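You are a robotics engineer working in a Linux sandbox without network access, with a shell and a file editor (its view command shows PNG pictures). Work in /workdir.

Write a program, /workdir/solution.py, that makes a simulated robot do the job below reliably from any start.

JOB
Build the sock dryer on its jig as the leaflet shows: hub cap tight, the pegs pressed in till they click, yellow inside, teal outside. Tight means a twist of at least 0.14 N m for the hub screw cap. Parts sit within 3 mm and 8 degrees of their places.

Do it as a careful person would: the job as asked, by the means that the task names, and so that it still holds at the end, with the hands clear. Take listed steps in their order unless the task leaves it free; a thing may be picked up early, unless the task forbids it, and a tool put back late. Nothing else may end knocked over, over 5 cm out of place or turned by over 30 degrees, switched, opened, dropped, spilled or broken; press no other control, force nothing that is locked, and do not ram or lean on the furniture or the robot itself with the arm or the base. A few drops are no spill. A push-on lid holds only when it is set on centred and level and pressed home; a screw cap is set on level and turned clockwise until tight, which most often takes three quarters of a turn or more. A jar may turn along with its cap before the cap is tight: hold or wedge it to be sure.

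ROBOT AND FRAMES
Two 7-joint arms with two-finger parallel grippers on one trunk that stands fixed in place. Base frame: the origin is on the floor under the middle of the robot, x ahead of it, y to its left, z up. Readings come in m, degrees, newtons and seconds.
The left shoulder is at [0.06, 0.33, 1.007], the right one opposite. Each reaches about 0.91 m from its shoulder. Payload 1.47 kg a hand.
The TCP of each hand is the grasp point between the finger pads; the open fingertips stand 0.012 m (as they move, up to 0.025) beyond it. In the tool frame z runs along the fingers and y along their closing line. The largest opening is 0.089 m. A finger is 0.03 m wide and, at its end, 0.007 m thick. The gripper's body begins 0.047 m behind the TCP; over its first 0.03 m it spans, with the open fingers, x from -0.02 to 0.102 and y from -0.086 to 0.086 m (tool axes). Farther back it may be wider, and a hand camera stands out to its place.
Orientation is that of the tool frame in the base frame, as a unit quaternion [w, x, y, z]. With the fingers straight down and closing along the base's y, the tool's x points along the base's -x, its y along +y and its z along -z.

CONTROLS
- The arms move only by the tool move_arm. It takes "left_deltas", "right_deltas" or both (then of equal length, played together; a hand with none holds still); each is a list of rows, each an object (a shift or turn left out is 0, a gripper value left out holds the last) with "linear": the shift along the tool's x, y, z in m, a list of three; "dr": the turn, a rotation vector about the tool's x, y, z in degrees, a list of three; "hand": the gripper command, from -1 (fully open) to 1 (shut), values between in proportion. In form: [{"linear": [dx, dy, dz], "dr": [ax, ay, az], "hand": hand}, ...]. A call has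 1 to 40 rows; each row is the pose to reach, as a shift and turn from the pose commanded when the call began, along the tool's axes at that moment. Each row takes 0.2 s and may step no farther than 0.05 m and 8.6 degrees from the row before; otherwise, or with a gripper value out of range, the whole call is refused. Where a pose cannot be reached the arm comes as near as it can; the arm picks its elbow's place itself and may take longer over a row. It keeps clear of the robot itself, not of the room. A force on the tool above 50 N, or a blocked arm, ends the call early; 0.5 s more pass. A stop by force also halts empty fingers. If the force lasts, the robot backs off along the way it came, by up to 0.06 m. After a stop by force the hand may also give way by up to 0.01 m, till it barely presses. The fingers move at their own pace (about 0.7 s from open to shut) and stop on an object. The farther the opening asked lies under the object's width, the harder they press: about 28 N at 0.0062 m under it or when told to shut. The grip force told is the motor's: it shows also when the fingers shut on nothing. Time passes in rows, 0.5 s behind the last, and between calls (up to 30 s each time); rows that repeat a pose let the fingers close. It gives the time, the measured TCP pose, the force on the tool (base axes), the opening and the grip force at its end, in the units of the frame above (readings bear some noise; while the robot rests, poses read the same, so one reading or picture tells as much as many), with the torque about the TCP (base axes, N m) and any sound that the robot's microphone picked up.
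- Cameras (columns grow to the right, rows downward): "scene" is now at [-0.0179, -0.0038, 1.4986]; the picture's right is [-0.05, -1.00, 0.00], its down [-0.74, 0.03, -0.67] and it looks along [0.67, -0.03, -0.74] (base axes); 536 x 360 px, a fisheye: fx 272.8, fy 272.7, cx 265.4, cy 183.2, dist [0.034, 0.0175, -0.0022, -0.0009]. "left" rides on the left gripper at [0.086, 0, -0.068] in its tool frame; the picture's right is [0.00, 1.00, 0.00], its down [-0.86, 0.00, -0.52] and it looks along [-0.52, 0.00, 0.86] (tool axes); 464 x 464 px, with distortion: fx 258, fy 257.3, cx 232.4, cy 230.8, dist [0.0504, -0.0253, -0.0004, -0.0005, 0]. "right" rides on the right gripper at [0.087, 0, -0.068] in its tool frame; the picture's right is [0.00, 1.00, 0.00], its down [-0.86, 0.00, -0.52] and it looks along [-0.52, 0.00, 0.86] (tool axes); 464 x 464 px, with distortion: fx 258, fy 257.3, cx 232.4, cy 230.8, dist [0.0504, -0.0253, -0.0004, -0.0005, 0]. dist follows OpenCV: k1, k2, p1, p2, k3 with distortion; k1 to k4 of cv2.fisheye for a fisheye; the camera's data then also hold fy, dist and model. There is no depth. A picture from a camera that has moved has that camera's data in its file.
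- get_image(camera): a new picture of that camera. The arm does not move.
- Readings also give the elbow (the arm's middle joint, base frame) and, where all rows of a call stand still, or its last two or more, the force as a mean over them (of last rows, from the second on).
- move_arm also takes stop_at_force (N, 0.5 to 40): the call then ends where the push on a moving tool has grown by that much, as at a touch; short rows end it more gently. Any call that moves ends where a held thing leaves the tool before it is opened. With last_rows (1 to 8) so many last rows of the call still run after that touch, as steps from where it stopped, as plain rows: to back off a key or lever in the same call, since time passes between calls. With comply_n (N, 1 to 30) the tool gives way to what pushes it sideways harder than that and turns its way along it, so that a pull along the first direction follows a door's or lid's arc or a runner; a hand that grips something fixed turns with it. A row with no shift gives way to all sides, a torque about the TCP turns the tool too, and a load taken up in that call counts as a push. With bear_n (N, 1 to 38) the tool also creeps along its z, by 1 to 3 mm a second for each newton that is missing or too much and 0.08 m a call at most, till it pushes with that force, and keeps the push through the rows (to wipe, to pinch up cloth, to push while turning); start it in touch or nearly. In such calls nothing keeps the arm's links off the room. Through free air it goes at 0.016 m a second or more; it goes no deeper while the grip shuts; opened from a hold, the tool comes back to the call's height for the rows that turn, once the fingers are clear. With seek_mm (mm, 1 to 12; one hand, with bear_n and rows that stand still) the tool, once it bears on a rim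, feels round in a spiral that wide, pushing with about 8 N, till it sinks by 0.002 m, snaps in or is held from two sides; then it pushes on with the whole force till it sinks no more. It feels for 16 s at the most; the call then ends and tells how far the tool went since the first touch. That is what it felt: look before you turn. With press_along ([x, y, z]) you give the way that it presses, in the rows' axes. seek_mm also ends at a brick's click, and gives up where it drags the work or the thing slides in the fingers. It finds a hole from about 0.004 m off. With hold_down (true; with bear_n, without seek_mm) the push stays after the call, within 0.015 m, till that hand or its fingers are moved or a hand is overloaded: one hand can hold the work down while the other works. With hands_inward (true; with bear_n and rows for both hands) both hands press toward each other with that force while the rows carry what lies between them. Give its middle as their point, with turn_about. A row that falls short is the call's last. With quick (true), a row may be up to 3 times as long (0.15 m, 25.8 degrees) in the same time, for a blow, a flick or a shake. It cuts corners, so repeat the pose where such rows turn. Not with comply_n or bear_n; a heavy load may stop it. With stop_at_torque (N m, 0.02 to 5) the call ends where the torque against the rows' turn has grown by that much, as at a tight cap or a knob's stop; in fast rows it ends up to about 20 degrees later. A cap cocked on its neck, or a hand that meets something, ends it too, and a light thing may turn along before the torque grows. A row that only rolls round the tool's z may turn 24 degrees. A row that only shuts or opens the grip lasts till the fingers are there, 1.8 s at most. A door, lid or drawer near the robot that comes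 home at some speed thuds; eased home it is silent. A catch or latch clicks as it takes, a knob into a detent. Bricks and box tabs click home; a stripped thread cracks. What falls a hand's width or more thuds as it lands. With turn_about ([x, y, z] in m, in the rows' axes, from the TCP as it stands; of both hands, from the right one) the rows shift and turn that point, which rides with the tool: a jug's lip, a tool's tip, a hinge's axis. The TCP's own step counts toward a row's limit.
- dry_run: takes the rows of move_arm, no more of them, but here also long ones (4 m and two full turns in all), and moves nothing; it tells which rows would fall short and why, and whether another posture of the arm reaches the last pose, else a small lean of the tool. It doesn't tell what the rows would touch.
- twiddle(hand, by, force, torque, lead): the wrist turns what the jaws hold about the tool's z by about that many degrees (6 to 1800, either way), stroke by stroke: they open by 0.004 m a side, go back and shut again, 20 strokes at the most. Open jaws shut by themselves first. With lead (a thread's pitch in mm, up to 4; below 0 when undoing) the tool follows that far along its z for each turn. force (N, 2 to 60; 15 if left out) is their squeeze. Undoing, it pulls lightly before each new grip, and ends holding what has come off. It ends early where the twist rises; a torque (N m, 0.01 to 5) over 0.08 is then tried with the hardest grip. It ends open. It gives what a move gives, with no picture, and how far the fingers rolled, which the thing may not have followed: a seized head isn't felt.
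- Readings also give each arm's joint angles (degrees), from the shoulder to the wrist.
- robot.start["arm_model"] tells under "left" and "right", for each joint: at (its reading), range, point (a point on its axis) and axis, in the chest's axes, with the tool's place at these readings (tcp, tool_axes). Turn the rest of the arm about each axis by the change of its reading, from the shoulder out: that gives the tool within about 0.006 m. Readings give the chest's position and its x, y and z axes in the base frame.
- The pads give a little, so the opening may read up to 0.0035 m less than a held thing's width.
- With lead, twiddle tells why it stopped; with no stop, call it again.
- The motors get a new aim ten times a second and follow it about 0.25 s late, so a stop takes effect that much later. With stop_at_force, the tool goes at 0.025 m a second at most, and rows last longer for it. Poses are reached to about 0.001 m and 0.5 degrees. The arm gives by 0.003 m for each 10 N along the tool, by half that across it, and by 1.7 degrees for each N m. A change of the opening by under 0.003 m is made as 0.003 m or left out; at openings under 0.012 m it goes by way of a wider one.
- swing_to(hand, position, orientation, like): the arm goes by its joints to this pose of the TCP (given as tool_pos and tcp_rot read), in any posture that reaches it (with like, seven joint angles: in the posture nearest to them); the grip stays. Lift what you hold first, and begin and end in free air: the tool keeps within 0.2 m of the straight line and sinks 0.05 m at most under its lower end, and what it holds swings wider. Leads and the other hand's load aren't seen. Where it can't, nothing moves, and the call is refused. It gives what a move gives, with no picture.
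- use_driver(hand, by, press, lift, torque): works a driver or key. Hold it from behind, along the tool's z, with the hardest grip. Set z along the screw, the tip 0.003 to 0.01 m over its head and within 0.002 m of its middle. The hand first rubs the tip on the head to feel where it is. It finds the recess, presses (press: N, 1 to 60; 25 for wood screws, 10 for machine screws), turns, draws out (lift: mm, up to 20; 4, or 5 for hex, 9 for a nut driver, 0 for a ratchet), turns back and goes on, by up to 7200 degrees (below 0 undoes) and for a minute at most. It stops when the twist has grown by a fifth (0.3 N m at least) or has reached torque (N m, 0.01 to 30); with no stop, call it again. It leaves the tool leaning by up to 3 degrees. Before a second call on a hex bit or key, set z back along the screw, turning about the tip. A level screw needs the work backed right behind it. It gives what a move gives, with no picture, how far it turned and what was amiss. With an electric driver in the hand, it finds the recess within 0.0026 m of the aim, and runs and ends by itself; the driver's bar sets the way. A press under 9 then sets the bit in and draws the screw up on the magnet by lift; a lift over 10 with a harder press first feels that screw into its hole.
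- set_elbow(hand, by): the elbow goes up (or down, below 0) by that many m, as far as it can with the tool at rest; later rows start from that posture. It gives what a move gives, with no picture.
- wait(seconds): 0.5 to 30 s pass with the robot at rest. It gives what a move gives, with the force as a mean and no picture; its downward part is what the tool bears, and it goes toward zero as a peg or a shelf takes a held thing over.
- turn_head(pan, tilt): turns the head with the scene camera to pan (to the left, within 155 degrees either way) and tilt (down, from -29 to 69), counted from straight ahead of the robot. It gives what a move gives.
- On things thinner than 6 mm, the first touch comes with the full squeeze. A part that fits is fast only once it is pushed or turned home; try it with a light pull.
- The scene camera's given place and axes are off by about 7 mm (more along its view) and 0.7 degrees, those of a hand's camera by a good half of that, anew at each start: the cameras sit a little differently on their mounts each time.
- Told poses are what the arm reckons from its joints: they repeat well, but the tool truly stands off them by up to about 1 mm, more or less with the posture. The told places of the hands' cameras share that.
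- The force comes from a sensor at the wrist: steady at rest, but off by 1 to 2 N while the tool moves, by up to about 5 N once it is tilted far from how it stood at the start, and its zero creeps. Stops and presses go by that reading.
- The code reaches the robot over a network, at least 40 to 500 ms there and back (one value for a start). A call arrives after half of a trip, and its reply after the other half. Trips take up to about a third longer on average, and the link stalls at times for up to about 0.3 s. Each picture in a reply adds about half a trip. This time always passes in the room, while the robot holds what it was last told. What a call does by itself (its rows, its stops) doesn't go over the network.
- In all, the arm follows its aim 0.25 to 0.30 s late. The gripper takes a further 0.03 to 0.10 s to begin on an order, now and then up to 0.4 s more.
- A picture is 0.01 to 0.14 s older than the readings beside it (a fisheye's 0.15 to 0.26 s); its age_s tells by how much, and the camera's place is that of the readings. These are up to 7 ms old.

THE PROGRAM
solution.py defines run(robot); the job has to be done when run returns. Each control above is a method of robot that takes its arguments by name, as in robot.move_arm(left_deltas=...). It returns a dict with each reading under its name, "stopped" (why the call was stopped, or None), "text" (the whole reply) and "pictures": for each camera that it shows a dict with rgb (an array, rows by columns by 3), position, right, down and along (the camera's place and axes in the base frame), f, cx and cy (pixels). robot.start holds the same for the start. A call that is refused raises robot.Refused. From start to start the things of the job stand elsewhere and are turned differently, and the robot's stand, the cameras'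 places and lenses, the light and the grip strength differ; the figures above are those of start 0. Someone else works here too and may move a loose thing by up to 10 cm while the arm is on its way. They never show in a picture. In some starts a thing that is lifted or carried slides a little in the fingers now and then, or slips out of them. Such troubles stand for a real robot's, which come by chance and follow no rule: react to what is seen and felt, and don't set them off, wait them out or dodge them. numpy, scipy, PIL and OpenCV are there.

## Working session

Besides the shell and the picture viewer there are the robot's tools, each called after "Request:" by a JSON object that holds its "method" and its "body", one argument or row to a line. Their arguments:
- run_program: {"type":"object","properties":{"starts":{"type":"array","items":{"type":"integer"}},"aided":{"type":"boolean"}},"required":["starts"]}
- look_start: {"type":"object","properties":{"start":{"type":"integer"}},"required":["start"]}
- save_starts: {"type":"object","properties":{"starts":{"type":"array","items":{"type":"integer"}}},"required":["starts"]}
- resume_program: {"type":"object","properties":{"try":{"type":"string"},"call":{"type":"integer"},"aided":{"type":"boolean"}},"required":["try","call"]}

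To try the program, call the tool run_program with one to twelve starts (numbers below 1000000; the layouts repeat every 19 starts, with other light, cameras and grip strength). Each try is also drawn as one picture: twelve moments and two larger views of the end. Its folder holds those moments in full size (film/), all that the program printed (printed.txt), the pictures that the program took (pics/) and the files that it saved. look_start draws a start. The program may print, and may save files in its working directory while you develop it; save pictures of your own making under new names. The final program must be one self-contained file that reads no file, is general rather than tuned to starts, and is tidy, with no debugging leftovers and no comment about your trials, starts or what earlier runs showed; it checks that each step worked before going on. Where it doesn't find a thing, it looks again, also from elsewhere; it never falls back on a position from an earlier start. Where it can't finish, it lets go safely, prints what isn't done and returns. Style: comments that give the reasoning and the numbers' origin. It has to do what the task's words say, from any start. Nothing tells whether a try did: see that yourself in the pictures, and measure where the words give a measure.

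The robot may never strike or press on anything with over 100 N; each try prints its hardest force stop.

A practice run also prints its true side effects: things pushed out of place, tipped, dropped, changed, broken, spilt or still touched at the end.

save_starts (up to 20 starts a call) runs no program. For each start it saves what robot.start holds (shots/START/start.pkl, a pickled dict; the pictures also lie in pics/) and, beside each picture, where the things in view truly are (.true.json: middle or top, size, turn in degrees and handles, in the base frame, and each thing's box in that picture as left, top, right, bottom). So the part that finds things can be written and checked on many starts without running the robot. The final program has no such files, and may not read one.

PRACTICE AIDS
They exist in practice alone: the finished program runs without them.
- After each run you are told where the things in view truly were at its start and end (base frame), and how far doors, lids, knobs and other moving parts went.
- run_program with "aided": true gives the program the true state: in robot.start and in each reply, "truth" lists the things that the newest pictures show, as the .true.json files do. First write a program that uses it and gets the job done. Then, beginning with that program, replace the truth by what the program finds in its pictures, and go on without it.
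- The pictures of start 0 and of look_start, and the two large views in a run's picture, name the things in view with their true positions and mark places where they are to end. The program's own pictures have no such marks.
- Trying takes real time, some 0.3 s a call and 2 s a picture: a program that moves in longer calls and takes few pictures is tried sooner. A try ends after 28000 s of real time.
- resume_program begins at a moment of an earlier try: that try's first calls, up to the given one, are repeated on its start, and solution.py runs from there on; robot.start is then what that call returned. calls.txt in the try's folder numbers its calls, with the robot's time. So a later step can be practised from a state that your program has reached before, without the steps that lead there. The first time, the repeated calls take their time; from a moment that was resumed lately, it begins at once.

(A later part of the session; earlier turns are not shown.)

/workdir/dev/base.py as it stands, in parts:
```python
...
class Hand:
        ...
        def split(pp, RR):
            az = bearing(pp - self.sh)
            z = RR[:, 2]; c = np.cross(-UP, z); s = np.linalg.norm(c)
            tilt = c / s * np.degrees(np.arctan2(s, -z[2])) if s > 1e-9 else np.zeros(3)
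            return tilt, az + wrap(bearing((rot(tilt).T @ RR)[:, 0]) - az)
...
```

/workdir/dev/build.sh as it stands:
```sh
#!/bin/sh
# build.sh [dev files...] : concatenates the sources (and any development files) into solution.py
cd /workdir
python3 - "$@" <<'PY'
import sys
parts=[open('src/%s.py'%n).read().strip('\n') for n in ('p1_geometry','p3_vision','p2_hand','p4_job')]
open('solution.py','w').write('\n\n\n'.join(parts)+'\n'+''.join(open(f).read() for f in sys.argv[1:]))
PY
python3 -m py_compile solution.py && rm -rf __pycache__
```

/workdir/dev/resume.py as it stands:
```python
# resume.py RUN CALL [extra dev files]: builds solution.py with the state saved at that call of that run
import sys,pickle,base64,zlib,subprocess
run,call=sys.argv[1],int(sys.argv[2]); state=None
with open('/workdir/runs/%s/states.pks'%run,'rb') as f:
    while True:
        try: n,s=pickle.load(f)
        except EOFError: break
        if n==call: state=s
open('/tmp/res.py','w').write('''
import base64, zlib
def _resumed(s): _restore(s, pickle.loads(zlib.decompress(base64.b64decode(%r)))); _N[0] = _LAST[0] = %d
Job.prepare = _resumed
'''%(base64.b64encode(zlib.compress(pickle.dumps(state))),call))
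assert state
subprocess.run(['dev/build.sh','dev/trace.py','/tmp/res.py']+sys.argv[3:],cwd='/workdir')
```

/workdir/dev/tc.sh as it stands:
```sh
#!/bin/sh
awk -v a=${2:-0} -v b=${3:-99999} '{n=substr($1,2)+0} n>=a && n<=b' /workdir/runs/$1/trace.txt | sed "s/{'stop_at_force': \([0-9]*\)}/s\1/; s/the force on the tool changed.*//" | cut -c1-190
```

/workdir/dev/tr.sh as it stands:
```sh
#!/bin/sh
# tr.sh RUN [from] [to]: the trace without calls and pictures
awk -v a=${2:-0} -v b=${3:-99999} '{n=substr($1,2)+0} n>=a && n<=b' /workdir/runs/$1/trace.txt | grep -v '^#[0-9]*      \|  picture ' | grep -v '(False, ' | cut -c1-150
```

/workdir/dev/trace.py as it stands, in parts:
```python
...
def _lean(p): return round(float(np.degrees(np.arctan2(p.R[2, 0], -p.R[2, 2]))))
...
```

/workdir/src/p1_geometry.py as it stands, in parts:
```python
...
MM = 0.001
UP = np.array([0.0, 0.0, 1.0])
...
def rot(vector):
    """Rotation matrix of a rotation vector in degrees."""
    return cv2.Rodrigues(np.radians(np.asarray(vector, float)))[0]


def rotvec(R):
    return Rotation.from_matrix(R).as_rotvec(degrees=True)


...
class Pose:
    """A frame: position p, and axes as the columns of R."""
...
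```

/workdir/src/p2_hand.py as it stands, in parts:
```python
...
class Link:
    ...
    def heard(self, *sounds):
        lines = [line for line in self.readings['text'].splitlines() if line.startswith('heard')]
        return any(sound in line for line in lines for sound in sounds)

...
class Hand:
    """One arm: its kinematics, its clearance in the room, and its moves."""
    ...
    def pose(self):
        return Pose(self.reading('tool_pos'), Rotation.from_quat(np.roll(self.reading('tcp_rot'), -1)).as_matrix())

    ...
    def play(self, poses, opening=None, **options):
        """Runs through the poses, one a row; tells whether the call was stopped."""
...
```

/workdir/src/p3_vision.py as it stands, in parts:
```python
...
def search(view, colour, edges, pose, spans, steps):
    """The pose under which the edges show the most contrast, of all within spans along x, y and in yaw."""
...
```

View /tmp/v.png

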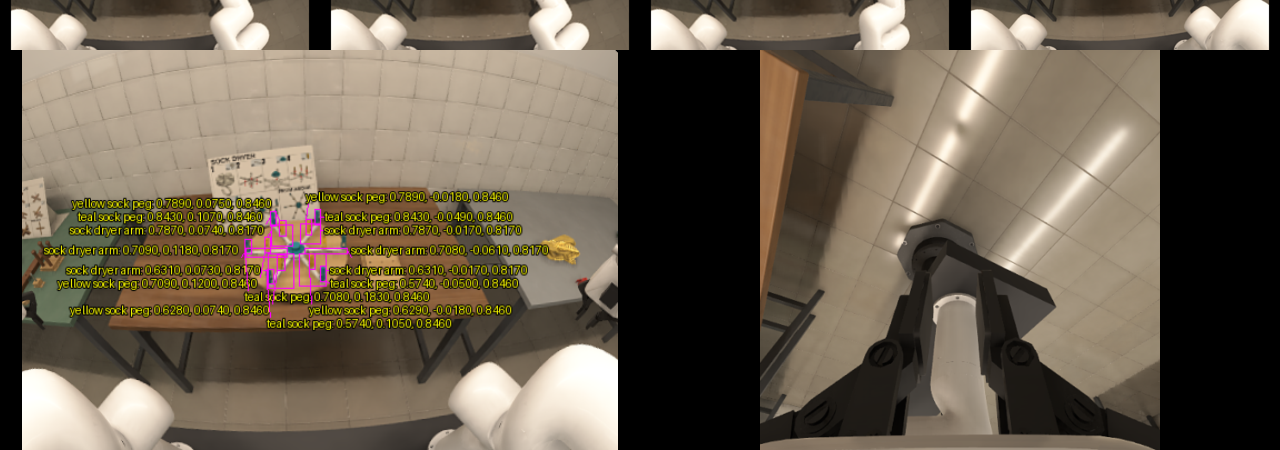

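Request:
{"method": "run_program", "body": {
  "starts": [57,58,59,60,61,62,63,64]
}}

```text
start 57: the program ran to its end; ended at 1152 s after 755 calls; force stops 0; side effects: none; picture: runs/028_start57/film.png
truly, at the start (base frame, m): sock dryer arm middle [0.555, 0.327, 0.739], turned 78.0 degrees; sock dryer arm middle [0.614, 0.26, 0.739], turned 85.0 degrees; sock dryer arm middle [0.663, 0.357, 0.739], turned 92.0 degrees; sock dryer arm middle [0.729, 0.306, 0.739], turned 90.0 degrees; sock dryer arm middle [0.775, 0.288, 0.739], turned 86.0 degrees; sock dryer arm middle [0.831, 0.285, 0.739], turned 77.0 degrees; yellow sock peg middle [0.604, -0.228, 0.767], turned 0.0 degrees; teal sock peg middle [0.712, -0.228, 0.767], turned 0.0 degrees; yellow sock peg middle [0.604, -0.27, 0.767], turned 0.0 degrees; teal sock peg middle [0.712, -0.27, 0.767], turned 0.0 degrees; yellow sock peg middle [0.604, -0.312, 0.767], turned 0.0 degrees; teal sock peg middle [0.712, -0.312, 0.767], turned 0.0 degrees; yellow sock peg middle [0.658, -0.228, 0.767], turned 0.0 degrees; teal sock peg middle [0.766, -0.228, 0.767], turned 0.0 degrees; yellow sock peg middle [0.658, -0.27, 0.767], turned 0.0 degrees; teal sock peg middle [0.766, -0.27, 0.767], turned 0.0 degrees
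truly, at the end (base frame, m): sock dryer arm middle [0.631, -0.016, 0.817], turned -150.0 degrees; sock dryer arm middle [0.71, 0.119, 0.817], turned 90.0 degrees; sock dryer arm middle [0.709, -0.061, 0.817], turned -91.0 degrees; sock dryer arm middle [0.632, 0.074, 0.817], turned 150.0 degrees; sock dryer arm middle [0.788, 0.074, 0.817], turned 30.0 degrees; sock dryer arm middle [0.788, -0.016, 0.817], turned -30.0 degrees; yellow sock peg middle [0.79, 0.075, 0.846], turned 31.0 degrees; teal sock peg middle [0.844, 0.107, 0.846], turned 29.0 degrees; yellow sock peg middle [0.789, -0.017, 0.846], turned -30.0 degrees; teal sock peg middle [0.844, -0.049, 0.846], turned -31.0 degrees; yellow sock peg middle [0.71, 0.121, 0.846], turned 90.0 degrees; teal sock peg middle [0.709, 0.184, 0.846], turned 90.0 degrees; yellow sock peg middle [0.629, -0.017, 0.846], turned 30.0 degrees; teal sock peg middle [0.575, -0.048, 0.846], turned 30.0 degrees; yellow sock peg middle [0.63, 0.075, 0.846], turned -29.0 degrees; teal sock peg middle [0.575, 0.106, 0.846], turned -29.0 degrees
Looking again, as the left hand was stopped on its way.

start 58: the program ran to its end; ended at 1183 s after 730 calls; force stops 0; side effects: none; picture: runs/028_start58/film.png
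truly, at the start (base frame, m): sock dryer arm middle [0.528, 0.296, 0.739], turned 79.0 degrees; sock dryer arm middle [0.59, 0.328, 0.739], turned 84.0 degrees; sock dryer arm middle [0.641, 0.327, 0.739], turned 85.0 degrees; sock dryer arm middle [0.709, 0.342, 0.739], turned 70.0 degrees; sock dryer arm middle [0.783, 0.363, 0.739], turned 89.0 degrees; sock dryer arm middle [0.877, 0.336, 0.739], turned 109.0 degrees; yellow sock peg middle [0.604, -0.228, 0.767], turned 0.0 degrees; teal sock peg middle [0.712, -0.228, 0.767], turned 0.0 degrees; yellow sock peg middle [0.604, -0.27, 0.767], turned 0.0 degrees; teal sock peg middle [0.712, -0.27, 0.767], turned 0.0 degrees; yellow sock peg middle [0.604, -0.312, 0.767], turned 0.0 degrees; teal sock peg middle [0.712, -0.312, 0.767], turned 0.0 degrees; yellow sock peg middle [0.658, -0.228, 0.767], turned 0.0 degrees; teal sock peg middle [0.766, -0.228, 0.767], turned 0.0 degrees; yellow sock peg middle [0.658, -0.27, 0.767], turned 0.0 degrees; teal sock peg middle [0.766, -0.27, 0.767], turned 0.0 degrees
truly, at the end (base frame, m): sock dryer arm middle [0.709, -0.06, 0.817], turned -90.0 degrees; sock dryer arm middle [0.787, 0.075, 0.817], turned 30.0 degrees; sock dryer arm middle [0.787, -0.015, 0.817], turned -30.0 degrees; sock dryer arm middle [0.709, 0.12, 0.817], turned 90.0 degrees; sock dryer arm middle [0.631, -0.015, 0.817], turned -150.0 degrees; sock dryer arm middle [0.632, 0.075, 0.817], turned 150.0 degrees; yellow sock peg middle [0.789, 0.076, 0.846], turned 29.0 degrees; teal sock peg middle [0.844, 0.107, 0.846], turned 30.0 degrees; yellow sock peg middle [0.789, -0.016, 0.846], turned -30.0 degrees; teal sock peg middle [0.844, -0.047, 0.846], turned -31.0 degrees; yellow sock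 peg middle [0.709, 0.122, 0.846], turned 91.0 degrees; teal sock peg middle [0.709, 0.185, 0.846], turned 90.0 degrees; yellow sock peg middle [0.629, -0.016, 0.846], turned 31.0 degrees; teal sock peg middle [0.575, -0.048, 0.846], turned 30.0 degrees; yellow sock peg middle [0.63, 0.076, 0.846], turned -29.0 degrees; teal sock peg middle [0.575, 0.107, 0.846], turned -29.0 degrees
Looking again, as the arm is not where it was.

start 59: the program ran to its end; ended at 1127 s after 776 calls; force stops 0; side effects: sd teal0 is still touched; picture: runs/028_start59/film.png
truly, at the start (base frame, m): sock dryer arm middle [0.505, 0.311, 0.739], turned 87.0 degrees; sock dryer arm middle [0.603, 0.309, 0.739], turned 93.0 degrees; sock dryer arm middle [0.652, 0.323, 0.739], turned 101.0 degrees; sock dryer arm middle [0.721, 0.262, 0.739], turned 79.0 degrees; sock dryer arm middle [0.776, 0.325, 0.739], turned 85.0 degrees; sock dryer arm middle [0.871, 0.314, 0.739], turned 52.0 degrees; yellow sock peg middle [0.604, -0.228, 0.767], turned 0.0 degrees; teal sock peg middle [0.712, -0.228, 0.767], turned 0.0 degrees; yellow sock peg middle [0.604, -0.27, 0.767], turned 0.0 degrees; teal sock peg middle [0.712, -0.27, 0.767], turned 0.0 degrees; yellow sock peg middle [0.604, -0.312, 0.767], turned 0.0 degrees; teal sock peg middle [0.712, -0.312, 0.767], turned 0.0 degrees; yellow sock peg middle [0.658, -0.228, 0.767], turned 0.0 degrees; teal sock peg middle [0.766, -0.228, 0.767], turned 0.0 degrees; yellow sock peg middle [0.658, -0.27, 0.767], turned 0.0 degrees; teal sock peg middle [0.766, -0.27, 0.767], turned 0.0 degrees
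truly, at the end (base frame, m): sock dryer arm middle [0.677, -0.072, 0.824], turned -112.0 degrees; sock dryer arm middle [0.799, 0.023, 0.824], turned 8.0 degrees; sock dryer arm middle [0.763, -0.062, 0.824], turned -55.0 degrees; sock dryer arm middle [0.654, 0.081, 0.824], turned 129.0 degrees; sock dryer arm middle [0.743, 0.095, 0.824], turned 69.0 degrees; sock dryer arm middle [0.621, -0.001, 0.824], turned -172.0 degrees; teal sock peg middle [0.713, -0.227, 0.777], turned 0.0 degrees; yellow sock peg middle [0.765, -0.065, 0.853], turned -55.0 degrees; teal sock peg middle [0.802, -0.116, 0.85], turned -55.0 degrees; yellow sock peg middle [0.744, 0.098, 0.853], turned 70.0 degrees; teal sock peg middle [0.767, 0.157, 0.85], turned 69.0 degrees; yellow sock peg middle [0.618, -0.001, 0.853], turned 8.0 degrees; teal sock peg middle [0.766, -0.228, 0.767], turned 0.0 degrees; yellow sock peg middle [0.652, 0.084, 0.853], turned -50.0 degrees; teal sock peg middle [0.766, -0.27, 0.767], turned 0.0 degrees; yellow sock peg middle [0.675, -0.075, 0.853], turned 68.0 degrees
Looking again, as the arm is not where it was.
Looking again, as the teal peg did not click.
Looking again, as the teal peg does not go back into the rack.
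Looking again, as the teal peg does not go back into the rack.
Looking again, as the teal peg does not go back into the rack.
Looking again, as the teal peg does not go back into the rack.
Giving up, as the teal peg does not go back into the rack.

start 60: the program ran to its end; ended at 1029 s after 690 calls; force stops 0; side effects: none; picture: runs/028_start60/film.png
truly, at the start (base frame, m): sock dryer arm middle [0.518, 0.362, 0.739], turned 90.0 degrees; sock dryer arm middle [0.604, 0.374, 0.739], turned 100.0 degrees; sock dryer arm middle [0.668, 0.343, 0.739], turned 89.0 degrees; sock dryer arm middle [0.718, 0.367, 0.739], turned 94.0 degrees; sock dryer arm middle [0.775, 0.346, 0.739], turned 101.0 degrees; sock dryer arm middle [0.842, 0.27, 0.739], turned 100.0 degrees; yellow sock peg middle [0.604, -0.228, 0.767], turned 0.0 degrees; teal sock peg middle [0.712, -0.228, 0.767], turned 0.0 degrees; yellow sock peg middle [0.604, -0.27, 0.767], turned 0.0 degrees; teal sock peg middle [0.712, -0.27, 0.767], turned 0.0 degrees; yellow sock peg middle [0.604, -0.312, 0.767], turned 0.0 degrees; teal sock peg middle [0.712, -0.312, 0.767], turned 0.0 degrees; yellow sock peg middle [0.658, -0.228, 0.767], turned 0.0 degrees; teal sock peg middle [0.766, -0.228, 0.767], turned 0.0 degrees; yellow sock peg middle [0.658, -0.27, 0.767], turned 0.0 degrees; teal sock peg middle [0.766, -0.27, 0.767], turned 0.0 degrees
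truly, at the end (base frame, m): sock dryer arm middle [0.709, -0.06, 0.817], turned -91.0 degrees; sock dryer arm middle [0.789, 0.075, 0.817], turned 29.0 degrees; sock dryer arm middle [0.788, -0.015, 0.817], turned -31.0 degrees; sock dryer arm middle [0.711, 0.12, 0.817], turned 90.0 degrees; sock dryer arm middle [0.632, -0.015, 0.817], turned -150.0 degrees; sock dryer arm middle [0.632, 0.075, 0.817], turned 151.0 degrees; yellow sock peg middle [0.791, 0.076, 0.846], turned 30.0 degrees; teal sock peg middle [0.845, 0.107, 0.846], turned 29.0 degrees; yellow sock peg middle [0.79, -0.016, 0.846], turned -31.0 degrees; teal sock peg middle [0.844, -0.049, 0.846], turned -32.0 degrees; yellow sock peg middle [0.711, 0.122, 0.846], turned 91.0 degrees; teal sock peg middle [0.711, 0.185, 0.846], turned 89.0 degrees; yellow sock peg middle [0.63, -0.016, 0.846], turned 30.0 degrees; teal sock peg middle [0.576, -0.048, 0.846], turned 30.0 degrees; yellow sock peg middle [0.63, 0.076, 0.846], turned -29.0 degrees; teal sock peg middle [0.575, 0.107, 0.846], turned -29.0 degrees

start 61: the program ran to its end; ended at 1086 s after 735 calls; force stops 1, the hardest at 50 N; side effects: none; picture: runs/028_start61/film.png
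truly, at the start (base frame, m): sock dryer arm middle [0.554, 0.243, 0.739], turned 88.0 degrees; sock dryer arm middle [0.615, 0.288, 0.739], turned 99.0 degrees; sock dryer arm middle [0.665, 0.33, 0.739], turned 90.0 degrees; sock dryer arm middle [0.718, 0.379, 0.739], turned 91.0 degrees; sock dryer arm middle [0.858, 0.351, 0.739], turned 92.0 degrees; sock dryer arm middle [0.777, 0.375, 0.739], turned 74.0 degrees; yellow sock peg middle [0.604, -0.228, 0.767], turned 0.0 degrees; teal sock peg middle [0.712, -0.228, 0.767], turned 0.0 degrees; yellow sock peg middle [0.604, -0.27, 0.767], turned 0.0 degrees; teal sock peg middle [0.712, -0.27, 0.767], turned 0.0 degrees; yellow sock peg middle [0.604, -0.312, 0.767], turned 0.0 degrees; teal sock peg middle [0.712, -0.312, 0.767], turned 0.0 degrees; yellow sock peg middle [0.658, -0.228, 0.767], turned 0.0 degrees; teal sock peg middle [0.766, -0.228, 0.767], turned 0.0 degrees; yellow sock peg middle [0.658, -0.27, 0.767], turned 0.0 degrees; teal sock peg middle [0.766, -0.27, 0.767], turned 0.0 degrees
truly, at the end (base frame, m): sock dryer arm middle [0.71, -0.06, 0.817], turned -91.0 degrees; sock dryer arm middle [0.71, 0.12, 0.817], turned 91.0 degrees; sock dryer arm middle [0.789, 0.076, 0.817], turned 31.0 degrees; sock dryer arm middle [0.788, -0.015, 0.817], turned -31.0 degrees; sock dryer arm middle [0.633, 0.075, 0.817], turned 151.0 degrees; sock dryer arm middle [0.633, -0.015, 0.817], turned -150.0 degrees; yellow sock peg middle [0.79, 0.077, 0.846], turned 31.0 degrees; teal sock peg middle [0.845, 0.109, 0.846], turned 30.0 degrees; yellow sock peg middle [0.79, -0.016, 0.846], turned -31.0 degrees; teal sock peg middle [0.845, -0.048, 0.846], turned -31.0 degrees; yellow sock peg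 middle [0.71, 0.122, 0.846], turned 92.0 degrees; teal sock peg middle [0.708, 0.185, 0.846], turned 91.0 degrees; yellow sock peg middle [0.631, -0.016, 0.846], turned 31.0 degrees; teal sock peg middle [0.576, -0.048, 0.846], turned 31.0 degrees; yellow sock peg middle [0.631, 0.076, 0.846], turned -28.0 degrees; teal sock peg middle [0.576, 0.106, 0.846], turned -29.0 degrees

start 62: the program ran to its end; ended at 1113 s after 729 calls; force stops 0; side effects: none; picture: runs/028_start62/film.png
truly, at the start (base frame, m): sock dryer arm middle [0.555, 0.293, 0.739], turned 78.0 degrees; sock dryer arm middle [0.615, 0.304, 0.739], turned 92.0 degrees; sock dryer arm middle [0.669, 0.33, 0.739], turned 93.0 degrees; sock dryer arm middle [0.726, 0.351, 0.739], turned 96.0 degrees; sock dryer arm middle [0.78, 0.338, 0.739], turned 94.0 degrees; sock dryer arm middle [0.873, 0.25, 0.739], turned 116.0 degrees; yellow sock peg middle [0.604, -0.228, 0.767], turned 0.0 degrees; teal sock peg middle [0.712, -0.228, 0.767], turned 0.0 degrees; yellow sock peg middle [0.604, -0.27, 0.767], turned 0.0 degrees; teal sock peg middle [0.712, -0.27, 0.767], turned 0.0 degrees; yellow sock peg middle [0.604, -0.312, 0.767], turned 0.0 degrees; teal sock peg middle [0.712, -0.312, 0.767], turned 0.0 degrees; yellow sock peg middle [0.658, -0.228, 0.767], turned 0.0 degrees; teal sock peg middle [0.766, -0.228, 0.767], turned 0.0 degrees; yellow sock peg middle [0.658, -0.27, 0.767], turned 0.0 degrees; teal sock peg middle [0.766, -0.27, 0.767], turned 0.0 degrees
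truly, at the end (base frame, m): sock dryer arm middle [0.71, -0.06, 0.817], turned -91.0 degrees; sock dryer arm middle [0.788, 0.075, 0.817], turned 31.0 degrees; sock dryer arm middle [0.788, -0.015, 0.817], turned -30.0 degrees; sock dryer arm middle [0.71, 0.119, 0.817], turned 91.0 degrees; sock dryer arm middle [0.632, -0.016, 0.817], turned -150.0 degrees; sock dryer arm middle [0.632, 0.074, 0.817], turned 150.0 degrees; yellow sock peg middle [0.79, 0.076, 0.846], turned 30.0 degrees; teal sock peg middle [0.844, 0.108, 0.846], turned 30.0 degrees; yellow sock peg middle [0.79, -0.017, 0.846], turned -30.0 degrees; teal sock peg middle [0.845, -0.048, 0.846], turned -31.0 degrees; yellow sock peg middle [0.71, 0.122, 0.846], turned 90.0 degrees; teal sock peg middle [0.709, 0.185, 0.846], turned 90.0 degrees; yellow sock peg middle [0.63, -0.017, 0.846], turned 30.0 degrees; teal sock peg middle [0.575, -0.049, 0.846], turned 30.0 degrees; yellow sock peg middle [0.63, 0.075, 0.846], turned -30.0 degrees; teal sock peg middle [0.576, 0.107, 0.846], turned -30.0 degrees
Looking again, as the arm is not where it was.

start 63: the program ran to its end; ended at 1405 s after 807 calls; force stops 0; side effects: none; picture: runs/028_start63/film.png
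truly, at the start (base frame, m): sock dryer arm middle [0.174, 0.586, 0.739], turned 114.0 degrees; sock dryer arm middle [0.232, 0.65, 0.739], turned 136.0 degrees; sock dryer arm middle [0.286, 0.663, 0.739], turned 130.0 degrees; sock dryer arm middle [0.267, 0.752, 0.739], turned 135.0 degrees; sock dryer arm middle [0.364, 0.722, 0.739], turned 140.0 degrees; sock dryer arm middle [0.475, 0.791, 0.739], turned 139.0 degrees; yellow sock peg middle [0.588, 0.266, 0.767], turned 45.0 degrees; teal sock peg middle [0.665, 0.343, 0.767], turned 45.0 degrees; yellow sock peg middle [0.618, 0.236, 0.767], turned 45.0 degrees; teal sock peg middle [0.694, 0.313, 0.767], turned 45.0 degrees; yellow sock peg middle [0.648, 0.207, 0.767], turned 45.0 degrees; teal sock peg middle [0.724, 0.283, 0.767], turned 45.0 degrees; yellow sock peg middle [0.626, 0.304, 0.767], turned 45.0 degrees; teal sock peg middle [0.703, 0.381, 0.767], turned 45.0 degrees; yellow sock peg middle [0.656, 0.275, 0.767], turned 45.0 degrees; teal sock peg middle [0.732, 0.351, 0.767], turned 45.0 degrees
truly, at the end (base frame, m): sock dryer arm middle [0.457, 0.437, 0.817], turned -105.0 degrees; sock dryer arm middle [0.416, 0.586, 0.817], turned 136.0 degrees; sock dryer arm middle [0.393, 0.5, 0.817], turned -165.0 degrees; sock dryer arm middle [0.544, 0.461, 0.817], turned -45.0 degrees; sock dryer arm middle [0.567, 0.546, 0.817], turned 14.0 degrees; sock dryer arm middle [0.503, 0.61, 0.817], turned 75.0 degrees; yellow sock peg middle [0.414, 0.588, 0.846], turned -43.0 degrees; teal sock peg middle [0.369, 0.632, 0.846], turned -44.0 degrees; yellow sock peg middle [0.456, 0.435, 0.846], turned 75.0 degrees; teal sock peg middle [0.44, 0.374, 0.846], turned 74.0 degrees; yellow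 sock peg middle [0.503, 0.612, 0.846], turned 75.0 degrees; teal sock peg middle [0.331, 0.483, 0.846], turned 15.0 degrees; yellow sock peg middle [0.545, 0.459, 0.846], turned -45.0 degrees; teal sock peg middle [0.666, 0.485, 0.736], turned -129.0 degrees; yellow sock peg middle [0.569, 0.547, 0.846], turned 15.0 degrees; teal sock peg middle [0.59, 0.415, 0.846], turned -45.0 degrees
Looking again, as the yellow peg is not where it was.
Looking again, as the left hand was stopped in a swing.
Looking again, as the teal peg is not where it was.
Looking again, as the teal peg is not where it was.
Looking again, as the teal peg is not where it was.
Looking again, as the teal peg is not where it was.
Looking again, as the teal peg is not where it was.
Giving up, as the teal peg is not where it was.

start 64: the program ran to its end; ended at 1227 s after 742 calls; force stops 0; side effects: none; picture: runs/028_start64/film.png
truly, at the start (base frame, m): sock dryer arm middle [0.545, 0.257, 0.739], turned 98.0 degrees; sock dryer arm middle [0.591, 0.243, 0.739], turned 88.0 degrees; sock dryer arm middle [0.649, 0.382, 0.739], turned 93.0 degrees; sock dryer arm middle [0.705, 0.275, 0.739], turned 100.0 degrees; sock dryer arm middle [0.778, 0.293, 0.739], turned 89.0 degrees; sock dryer arm middle [0.87, 0.244, 0.739], turned 110.0 degrees; yellow sock peg middle [0.604, -0.228, 0.767], turned 0.0 degrees; teal sock peg middle [0.712, -0.228, 0.767], turned 0.0 degrees; yellow sock peg middle [0.604, -0.27, 0.767], turned 0.0 degrees; teal sock peg middle [0.712, -0.27, 0.767], turned 0.0 degrees; yellow sock peg middle [0.604, -0.312, 0.767], turned 0.0 degrees; teal sock peg middle [0.712, -0.312, 0.767], turned 0.0 degrees; yellow sock peg middle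 [0.658, -0.228, 0.767], turned 0.0 degrees; teal sock peg middle [0.766, -0.228, 0.767], turned 0.0 degrees; yellow sock peg middle [0.658, -0.27, 0.767], turned 0.0 degrees; teal sock peg middle [0.766, -0.27, 0.767], turned 0.0 degrees
truly, at the end (base frame, m): sock dryer arm middle [0.71, -0.06, 0.817], turned -90.0 degrees; sock dryer arm middle [0.709, 0.12, 0.817], turned 90.0 degrees; sock dryer arm middle [0.787, 0.075, 0.817], turned 30.0 degrees; sock dryer arm middle [0.632, -0.015, 0.817], turned -150.0 degrees; sock dryer arm middle [0.787, -0.014, 0.817], turned -30.0 degrees; sock dryer arm middle [0.632, 0.075, 0.817], turned 150.0 degrees; yellow sock peg middle [0.789, 0.076, 0.846], turned 29.0 degrees; teal sock peg middle [0.844, 0.107, 0.846], turned 29.0 degrees; yellow sock peg middle [0.789, -0.015, 0.846], turned -30.0 degrees; teal sock peg middle [0.844, -0.047, 0.846], turned -30.0 degrees; yellow sock peg middle [0.709, 0.122, 0.846], turned 91.0 degrees; teal sock peg middle [0.709, 0.186, 0.846], turned 89.0 degrees; yellow sock peg middle [0.63, -0.016, 0.846], turned 30.0 degrees; teal sock peg middle [0.576, -0.048, 0.846], turned 30.0 degrees; yellow sock peg middle [0.63, 0.076, 0.846], turned -30.0 degrees; teal sock peg middle [0.575, 0.108, 0.846], turned -30.0 degrees
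```

```bash
cd /workdir; cp solution.py dev/best_028.py
f() { dev/tr.sh 028_start$1 | grep -m${3:-1} "$2" | tail -1 | cut -d' ' -f1 | tr -d '#'; }
n=$(f 57 TROUBLE); dev/tr.sh 028_start57 $((n-12)) $n | grep -E "plan|measure|slide" ; dev/tc.sh 028_start57 $((n-1)) $n | head -2 | cut -c1-120
echo 59; n=$(f 59 "did not click"); dev/tr.sh 028_start59 $((n-50)) $n | grep -E "plan|seated|touch"|tail -4; dev/tc.sh 028_start59 $((n-17)) $((n+3)) | grep move_ | cut -c1-120
echo 61; n=$(grep -m1 -E "50 N|stopped.*force" runs/028_start61/trace.txt | grep -v "s[46] " | cut -d' ' -f1); grep -E "stopped" runs/028_start61/trace.txt | grep -v "stop_at" | cut -c1-220
```

```text
#59 plan -> ('arm', 'left', '[542.3 262.7 731. ]/78.5', 'slot -90', 'yaw 79', 'lean', 25, 0)
#63 measure -> (True, '[542.5 263.1 729.7]/78.5')
#64      move_ l 1  [549.5 298.  785.4] F [ 0.  -0.6 -1.4] Tz 0.0 w 0.024 
#65      move_ l 6 s6 [550.1 298.3 774. ] F [ 0.4 -0.5 -0.1] Tz 0.01 w 0.024 ['stopped in row 5 (left hand): 
59
#583 touch -> 7.1
#594 plan -> ('teal peg', 'right', '[ 711.8 -229.4  799.5]/0.3', 'slot 30', 'yaw 0', 'lean', 57, 0)
#610 fit_seated_arm -> [-0.2 -0.1  0.2]/-0.1
#614 touch -> 7.4
#612      move_ r 3 s6 [833.9 100.2 898.2] F [0.1 0.7 0.2] Tz -0.06 w 0.0118 
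#613      move_ r 11 s4 [834.2 100.  890.2] F [0.5 0.6 1.4] Tz -0.03 w 0.0118 ['stopped in row 8 (right hand): 
#614      move_ r 6 s4 [833.4 100.6 889.9] F [0.2 0.5 1.2] Tz -0.03 w 0.0118 ['stopped in row 5 (right hand): 
#615      move_ r 1  [833.5 100.7 889.8] F [-0.8  0.   3.4] Tz -0.02 w 0.0118 
#616      move_ r 1  [833.3 101.  889.8] F [0.7 1.1 5.2] Tz -0.05 w 0.0118 
#617      move_ r 1  [833.7 100.7 889.4] F [0.7 0.7 7.1] Tz 0.01 w 0.0118 
#618      move_ r 1  [833.6 100.6 889. ] F [-1.   0.   9.2] Tz 0.02 w 0.0118 
#619      move_ r 1  [833.5 100.7 887.6] F [ 0.5  0.5 10.2] Tz 0.01 w 0.0118 
#620      move_ r 1  [833.7 100.7 887.5] F [-0.2  0.7 12.5] Tz -0.03 w 0.0118 
#621      move_ r 1  [833.8 100.7 887.2] F [-1.2  0.1 14.2] Tz -0.01 w 0.0118 
#622      move_ r 1  [833.6 100.6 886.8] F [-0.7 -0.1 15.8] Tz 0.02 w 0.0118 
#623      move_ r 1  [833.7 100.7 886.5] F [-0.7 -0.5 18.4] Tz -0.01 w 0.0118 
#624      move_ r 1  [834.2 100.4 886.2] F [-1.3  0.  20.2] Tz -0.05 w 0.0118 
#625      move_ r 1  [833.8 100.6 885.9] F [-0.9  0.1 21.4] Tz -0.03 w 0.0118 
#626      move_ r 1  [834.1 101.  885.8] F [ 0.8  0.9 22.6] Tz -0.05 w 0.0118 
#627      move_ r 1  [834.7 100.8 885.6] F [-0.7  0.1  3.1] Tz -0.03 w 0.0118 ['stopped in row 1 (right hand): the arm w
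#628      move_ r 2  [832.8 100.5 885.7] F [1.3 0.7 2.6] Tz 0.0 w 0.0118 
#629      move_ r 7 s4 [832.3 100.7 897.1] F [0.2 0.6 0. ] Tz -0.05 w 0.0118 
#630      move_ r 7 s6 [832.5  99.3 924.7] F [-2.7 -0.9 -2. ] Tz -0.05 w 0.0118 
#631      move_ r 1 s6 [831.8 100.1 925.3] F [-4.6 -2.5 -3.1] Tz -0.02 w 0.0118 
61
#503      move_ r 1  [630.4  76.9 873.2] F [0.6 0.  1.4] Tz 0.02 w 0.0118 ['heard: snap', 'stopped in row 1 (right hand): the force on the tool passed its limit at 50 N (the readings are from after the']
```

```bash
cd /workdir; dev/tc.sh 028_start61 494 503 | grep move_ | cut -c1-100; echo; for r in 57 58 59 60 61 62 63 64; do dev/tr.sh 028_start$r | grep "press ->" | sed 's/.*dz \([-0-9.]*\).*, *\([-0-9.]*\) *\]))/\1:\2/' | tr '\n' ' '; echo; done; n=$(dev/tr.sh 028_start63 | grep -m1 "stopped in a swing" | cut -d' ' -f1 | tr -d '#'); dev/tr.sh 028_start63 $((n-25)) $n | grep -E "plan"; dev/tc.sh 028_start63 $((n-8)) $((n+4)) | grep -E "move_|swing|picture|REF" | cut -c1-220;  dev/tr.sh 028_start63 | grep -B3 "peg is not where" | grep -E "plan|fit \[" | cut -c1-120 | head -8
```

```text
#494      move_ r 1  [630.4  76.9 881.9] F [-0.7 -0.8  4.7] Tz 0.01 w 0.0118 
#495      move_ r 1  [630.2  76.8 881.5] F [-0.1 -0.2  7.1] Tz 0.02 w 0.0118 
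#496      move_ r 1  [630.3  77.  880.5] F [-0.7 -0.7  9.5] Tz 0.01 w 0.0118 
#497      move_ r 1  [630.3  77.3 879. ] F [ 0.8  0.4 11. ] Tz 0.02 w 0.0118 
#498      move_ r 1  [630.6  77.1 879. ] F [ 0.1 -0.4 13.3] Tz 0.02 w 0.0118 
#499      move_ r 1  [630.4  77.1 878.6] F [ 0.2 -1.  16.4] Tz 0.02 w 0.0118 
#500      move_ r 1  [630.   77.1 878.3] F [-0.9 -0.8 19.8] Tz 0.02 w 0.0118 
#501      move_ r 1  [629.9  76.8 877.9] F [-0.7 -1.9 21.6] Tz 0.03 w 0.0118 
#502      move_ r 1  [630.4  77.4 877.6] F [-1.  -2.1 25.2] Tz 0.02 w 0.0118 
#503      move_ r 1  [630.4  76.9 873.2] F [0.6 0.  1.4] Tz 0.02 w 0.0118 ['heard: snap', 'stopped i

-0.7:21.3 -0.8:15.9 -0.7:13.1 -0.4:18. 0.9:12. -0.9:23.3 0.7:25.6 -0.4:12.3 -0.1:17.9 -0.2:17.1 2.0:9.8 -0.1:18.7 
-0.1:15.1 0.1:22. -0.9:21.3 0.5:17.8 0.1:20. 0.4:18.7 -0.1:10.8 0.3:12.2 -0.2:21.1 0.8:13.6 0.9:13.2 0.6:13.8 
-0.9:17. -0.3:8.7 -0.4:16.7 -0.2:10.9 -0.3:18.7 -0.5:16.2 -0.6:14.2 -0.1:12.8 
-1.1:21.6 -0.5:11.4 -1.0:13.2 -0.8:17.5 0.3:12. -0.5:8.5 0.2:24. 0.9:13. -0.4:19. 0.2:10.1 -0.9:23.5 -0.5:18.4 
-0.5:21.2 -1.0:17.1 -0.2:17.8 -1.3:21.1 -0.9:1.4 -0.2:10.6 -0.5:23. -0.3:20.7 -0.4:13.9 -1.2:20.9 -0.0:18.8 -1.1:23. 
-1.2:10.1 -1.6:23.8 -1.9:21.6 -0.0:9.1 0.1:16.6 -1.2:19.7 0.2:16. -0.1:13.9 -0.4:20.4 -1.0:21.6 -0.5:18.8 -0.2:13.2 
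0.6:16.3 -1.0:20.6 -1.4:21.8 0.5:12.2 0.3:14.8 0.2:13.4 -0.2:20.7 0.4:16.8 -0.2:21.9 -0.5:21.1 -0.0:21.7 
-0.1:10.1 -0.5:21.6 0.5:21.1 0.4:23.6 0.1:21.4 -0.2:15.5 0.8:21.1 0.3:14.9 -0.6:14.9 0.5:18.1 -0.3:21.8 -0.0:19.6 
#574 plan -> ('teal peg', 'left', '[703.  380.9 799.6]/46.3', 'slot -45', 'yaw 46', 'lean', 0, 0)
#579   picture left
#580      move_ l 1  [702.5 381.2 834.1] F [ 0.2 -0.1  0.7] Tz 0.01 w 0.024 
#581      move_ l 9 s6 [703.  381.1 794.1] F [-0.4  0.2  0.5] Tz 0.0 w 0.024 
#582      move_ l 2  [703.1 381.1 794.2] F [-0.1  0.   0.4] Tz 0.0 w 0.012 
#583      move_ l 6 s6 [702.7 381.1 822.5] F [-0.5  0.4  0.5] Tz -0.01 w 0.012 
#585   picture left
#586      move_ l 1  [702.5 381.7 841.8] F [-0.2  0.4  0.7] Tz -0.01 w 0.012 
#587      swing l 0  [653.3 434.7 887.7] F [0.2 1.3 1. ] Tz 0.01 w 0.0 ['stopped (left hand): the held thing left the tool; the commanded pose is now the measured one']
#587 fit_one TROUBLE the left hand was stopped in a swing
#588      move_ l 2  [654.1 433.4 888.3] F [-0.3  0.   0.5] Tz -0.01 w 0.012 
#589      move_ l 2  [654.1 433.4 888.3] F [ 0.1 -0.4  0.5] Tz -0.01 w 0.0888 
#590      swing l 0  [459.1 250.2 948.2] F [-0.4  0.   0.3] Tz -0.07 w 0.0888 
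#406 plan -> ('yellow peg', 'left', '[656.5 274.9 799.6]/45.2', 'slot 75', 'yaw 45', 'lean', 0, 0)
#411   fit [ 0.3 -0.2  0.1  0.   0.   0.5] 0.58 1.00
#697 plan -> None
#702   fit [ 0.1 -0.   0.   0.   0.  -0.5] 0.42 1.00
#719 plan -> None
#723   fit [ 0.1 -0.1  0.1  0.   0.  -0.3] 0.48 1.00
#740 plan -> None
#744   fit [ 0.3  0.4  0.   0.   0.  -2.3] 0.44 1.00
```

```bash
cd /workdir; grep "^#627 " runs/028_start59/trace.txt | head -1 | cut -c80-; python3 - <<'E'
import re
for r in range(57,65):
    L=open('/workdir/runs/028_start%d/trace.txt'%r).read().split('\n'); out=[]
    for i,l in enumerate(L):
        if 'plan ->' in l and 'lean' in l: lean=re.search(r"'lean', (-?\d+)",l).group(1)
        if ' press ->' in l:
            k=i-1; F=[]
            while 'touch ->' not in L[k]:
                m=re.search(r'F \[(.*?)\]',L[k]); F.append(float(m.group(1).split()[2])); k-=1
            out.append('%s:%d/%.0f'%(lean,len(F),F[1]))
    print(r,' '.join(out))
E
grep -i -h "bear_n" -A12 runs/01[34]*/printed.txt | head -5; cat dev/e12.py | head -45
```

```text
'stopped in row 1 (right hand): the arm was blocked; the commanded pose is now the measured one']
57 48:11/23 45:8/15 36:8/14 9:9/21 6:6/13 0:10/26 60:13/26 57:7/13 57:11/18 3:8/19 3:5/12 3:8/22
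58 48:8/17 45:11/24 36:12/21 9:8/19 6:9/22 0:8/21 60:6/13 57:7/14 57:13/23 3:6/14 3:6/13 3:7/18
59 48:9/19 45:5/10 36:9/17 9:6/14 6:7/16 0:7/18 60:8/16 57:7/14 57:13/23
60 48:11/23 45:6/13 36:7/14 9:8/18 6:7/15 0:5/11 60:12/25 57:7/13 57:11/20 3:5/11 3:10/24 3:8/19
61 48:11/23 48:8/18 36:10/18 9:10/23 6:10/25 0:5/13 60:12/25 57:10/22 57:8/14 3:9/22 3:8/20 3:9/25
62 48:6/11 45:12/25 36:13/23 9:5/10 6:8/18 0:9/22 60:9/14 57:8/15 57:13/20 3:10/23 3:9/20 3:6/12
63 0:6/20 0:7/22 0:8/26 6:6/15 0:6/18 0:5/16 0:7/23 0:6/20 3:7/25 0:8/24 0:9/24
64 48:6/11 45:11/23 36:12/23 9:10/25 6:10/23 0:7/18 57:11/22 57:8/15 57:9/15 3:8/14 3:10/24 3:8/22
def run(robot):
    H, room, L, R = known(robot)
    room.put('cap', (H, H, 0.03, H[2] + 0.002), (H, H, 0.016, H[2] + 0.018))
    mount = offset([1.9, 2.7, 2.3, -.15, .58, -0.05]); white = np.array([240., 218, 187])
    def look(name):
        snap(R, name); T = R.pose
        return View(LOG[-1][1], mount, white).hiding([T(q[:, :3]) for q in finger_parts(R.opening)])
    def push(pose, force):
        R.line(pose, 0.001, stop_at_force=force)
    jobs = [((.604, -.228), 'yellow', 210, 0, 30, 10, 0.03), ((.604, -.27), 'yellow', 330, 0, -30, 42, 0.024), ((.604, -.312), 'yellow', 270, 0, 90, 15, 0.03),
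            ((.712, -.228), 'teal', 330, 1, -30, 60, 0.021)]
    for k, (xy, colour, slot, s, yaw, lean, depth) in enumerate(jobs):
        top = np.r_[xy, 0.8]; name = ('peg', *xy)
        g = pinch(top - depth * UP, 0, lean, 0.012); R.grip(0.024)
        print('fits', R.fits([g], 0.024, [name]), R.gap(g, 0.024, [name]))
        R.travel(g + (depth + 0.02) * UP)
        m = orient_peg(look('above%d' % k), top, colour); print('peg', m.value.p, wrap(m.value.yaw, 180), m.score, m.seen)
        peg = level(np.r_[m.value.p[:2], 0.8]); g = pinch(peg.p - depth * UP, 0, lean, 0.012)
        R.settle(g + (depth + 0.002) * UP); R.move(g, True); R.grip(0); rd(R, 'grip'); look('grip%d' % k)
        held = R.pose.inverse * peg; room.forget(name)
        R.move(g + 0.015 * UP, True); rd(R, 'lift'); R.move(R.raised(g, 0.075))
        R.load = balls(held, np.array([[0, 0, -z, 0.008] for z in np.arange(0.005, 0.06, 0.005)]))
        arm = level(H + BOARD * UP + PIN_RADIUS * heading(slot), slot)
        def seat(arm): return level(arm([SOCKETS[s], 0, 0.01505 + 0.055]), yaw + wrap(arm.yaw - slot)) * held.inverse
        t = seat(arm); print('stretch', R.stretch(t), R.stretch(t + 0.03 * UP))
        R.travel(R.raised(t + -0.03 * heading(yaw), 0.04 if s == 0 else 0.07))
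        v = look('hover%d' % k); m = fit_pose([v], 'white', BAR_EDGES, search(v, 'white', BAR_EDGES, arm, (3, 8, 4), (1, 1, 1)), (2, 2, 1, 0, 0, 3))
        print('arm', (m.value.p - arm.p) * 1000, m.value.yaw - slot, m.score, m.seen)
        t = seat(m.value); print('goal', t.p * 1000)
        R.move(R.raised(t, 0.025)); R.settle(t + 0.013 * UP); look('near%d' % k)
        push(t + -0.002 * UP, 4); rd(R, 'touch'); look('touch%d' % k)
        for i in range(14):
            now = R.pose; miss = (t.p - now.p) * [1, 1, 0]
            R.play([Pose(R.aim.p + miss - 0.002 * UP, t.R @ now.R.T @ R.aim.R)]); rd(R, 'p')
            if 'snap' in R.link.readings['text'] or R.reading('contact_force')[2] > 38: break
        R.play([R.pose]); rd(R, 'relax')
        if k == 2:
            for a in (3, 0):
                pin = level(m.value.p); R.play([pin * level([0, 0, 0], a) * pin.inverse * Pose(np.r_[t.p[:2], R.aim.p[2]], t.R)] * 2); rd(R, 'swing'); look('swing%d' % a)
        look('in%d' % k)
        R.grip(0.024); rd(R, 'open'); R.load = NO_LOAD; R.move(R.raised(R.pose, 0.04)); look('after%d' % k)
        room.put(('in', k), (m.value([SOCKETS[s], 0, 0]), m.value([SOCKETS[s], 0, 0]), 0.009, H[2] + 0.052))
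    R.travel(Pose([0.4, -0.45, 1.0], tool(-20)))
```

```bash
cd /workdir
cat > dev/e15.py <<'E'

_V = [0, 1, 0, 1]
def press(self, pose):
    v = _V.pop(0); t = self.link.readings['time_s']
    def rd(s): print('  ', s, 'off', (self.pose.p - pose.p) * 1000, rotvec(self.pose.R @ pose.R.T), 'aim', (self.aim.p - pose.p) * 1000, rotvec(self.aim.R @ pose.R.T), 'F', self.force, '%.1fs' % (self.link.readings['time_s'] - t), [l[:150] for l in self.link.readings['text'].split('\n') if not l.startswith(('left', 'right', 'chest', 'head', 'time', 'stops so'))])
    print('lean', _lean(pose), v)
    if v == 0:
        for step in range(6):
            here = self.pose
            back = Pose(0.7 * (pose.p - here.p) * [1, 1, 0], rot(0.7 * rotvec(pose.R @ here.R.T)))
            self.play([Pose(self.aim.p + back.p - 3 * MM * UP, back.R @ self.aim.R)])
            if self.link.heard('snap'): return True
        rd('steps')
    for force in (20, 26, 32):
        self.play([self.aim] * 10, bear_n=force, press_along=(self.aim.R.T @ -UP).tolist()); rd('bear %d' % force); self.aim = self.pose
        if self.link.heard('snap'): return True
    raise SystemExit
Hand.press = press
E
python3 dev/resume.py 028_start59 594 dev/e15.py
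```

```text
(no output)
```

Request:
{"method": "resume_program", "body": {
  "try": "028_start59",
  "call": 594
}}

```text
start 59: the program ran to its end; ended at 1297 s after 261 calls; force stops 0; side effects: sd teal0 is still touched; sd teal5 is still touched; picture: runs/029_start59/film.png
truly, at the start (base frame, m): sock dryer arm middle [0.505, 0.311, 0.739], turned 87.0 degrees; sock dryer arm middle [0.603, 0.309, 0.739], turned 93.0 degrees; sock dryer arm middle [0.652, 0.323, 0.739], turned 101.0 degrees; sock dryer arm middle [0.721, 0.262, 0.739], turned 79.0 degrees; sock dryer arm middle [0.776, 0.325, 0.739], turned 85.0 degrees; sock dryer arm middle [0.871, 0.314, 0.739], turned 52.0 degrees; yellow sock peg middle [0.604, -0.228, 0.767], turned 0.0 degrees; teal sock peg middle [0.712, -0.228, 0.767], turned 0.0 degrees; yellow sock peg middle [0.604, -0.27, 0.767], turned 0.0 degrees; teal sock peg middle [0.712, -0.27, 0.767], turned 0.0 degrees; yellow sock peg middle [0.604, -0.312, 0.767], turned 0.0 degrees; teal sock peg middle [0.712, -0.312, 0.767], turned 0.0 degrees; yellow sock peg middle [0.658, -0.228, 0.767], turned 0.0 degrees; teal sock peg middle [0.766, -0.228, 0.767], turned 0.0 degrees; yellow sock peg middle [0.658, -0.27, 0.767], turned 0.0 degrees; teal sock peg middle [0.766, -0.27, 0.767], turned 0.0 degrees
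truly, at the end (base frame, m): sock dryer arm middle [0.793, 0.064, 0.817], turned 21.0 degrees; sock dryer arm middle [0.787, -0.016, 0.817], turned -30.0 degrees; sock dryer arm middle [0.632, 0.074, 0.817], turned 151.0 degrees; sock dryer arm middle [0.71, 0.119, 0.817], turned 91.0 degrees; sock dryer arm middle [0.633, -0.015, 0.817], turned -149.0 degrees; yellow sock peg middle [0.795, 0.065, 0.846], turned 22.0 degrees; teal sock peg middle [0.856, 0.086, 0.845], turned 21.0 degrees; teal sock peg middle [0.844, -0.048, 0.846], turned -31.0 degrees; teal sock peg middle [0.709, 0.184, 0.846], turned 91.0 degrees; yellow sock peg middle [0.631, -0.016, 0.846], turned 30.0 degrees; yellow sock peg middle [0.63, 0.075, 0.846], turned -29.0 degrees; teal sock peg middle [0.852, 0.098, 0.866], turned 25.0 degrees; hub screw cap middle [0.71, 0.029, 0.836], turned -66.0 degrees; sock dryer hub middle [0.71, 0.029, 0.79], turned -93.0 degrees; sock dryer leaflet middle [1.08, 0.078, 0.863], turned -92.0 degrees
lean 57 0
   steps off [0.8 0.2 5.2] [ 0.1 -0.3 -0.1] aim [-1.7  0.2 -9.9] [-0.4  1.   0.1] F [-2.  -1.5 12.7] 5.2s []
   bear 20 off [1.1 0.4 4. ] [ 0.5 -0.9 -0.1] aim [-1.7  0.2 -9.9] [-0.4  1.   0.1] F [-3.4 -1.7 19.7] 7.8s []
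   bear 26 off [ 2.3  1.3 -1.5] [ 1.1 -1.7 -0.1] aim [1.1 0.4 4. ] [ 0.5 -0.9 -0.1] F [-0.8  0.5 22.2] 10.4s ['heard: snap']
Looking again, as the right hand fell short.
Looking again, as the arm in the hub is not seen well.
Looking again, as the arm in the hub is not seen well.
Looking again, as the right hand fell short.
Looking again, as the arm in the hub is not seen well.
Giving up, as the right hand fell short.
```

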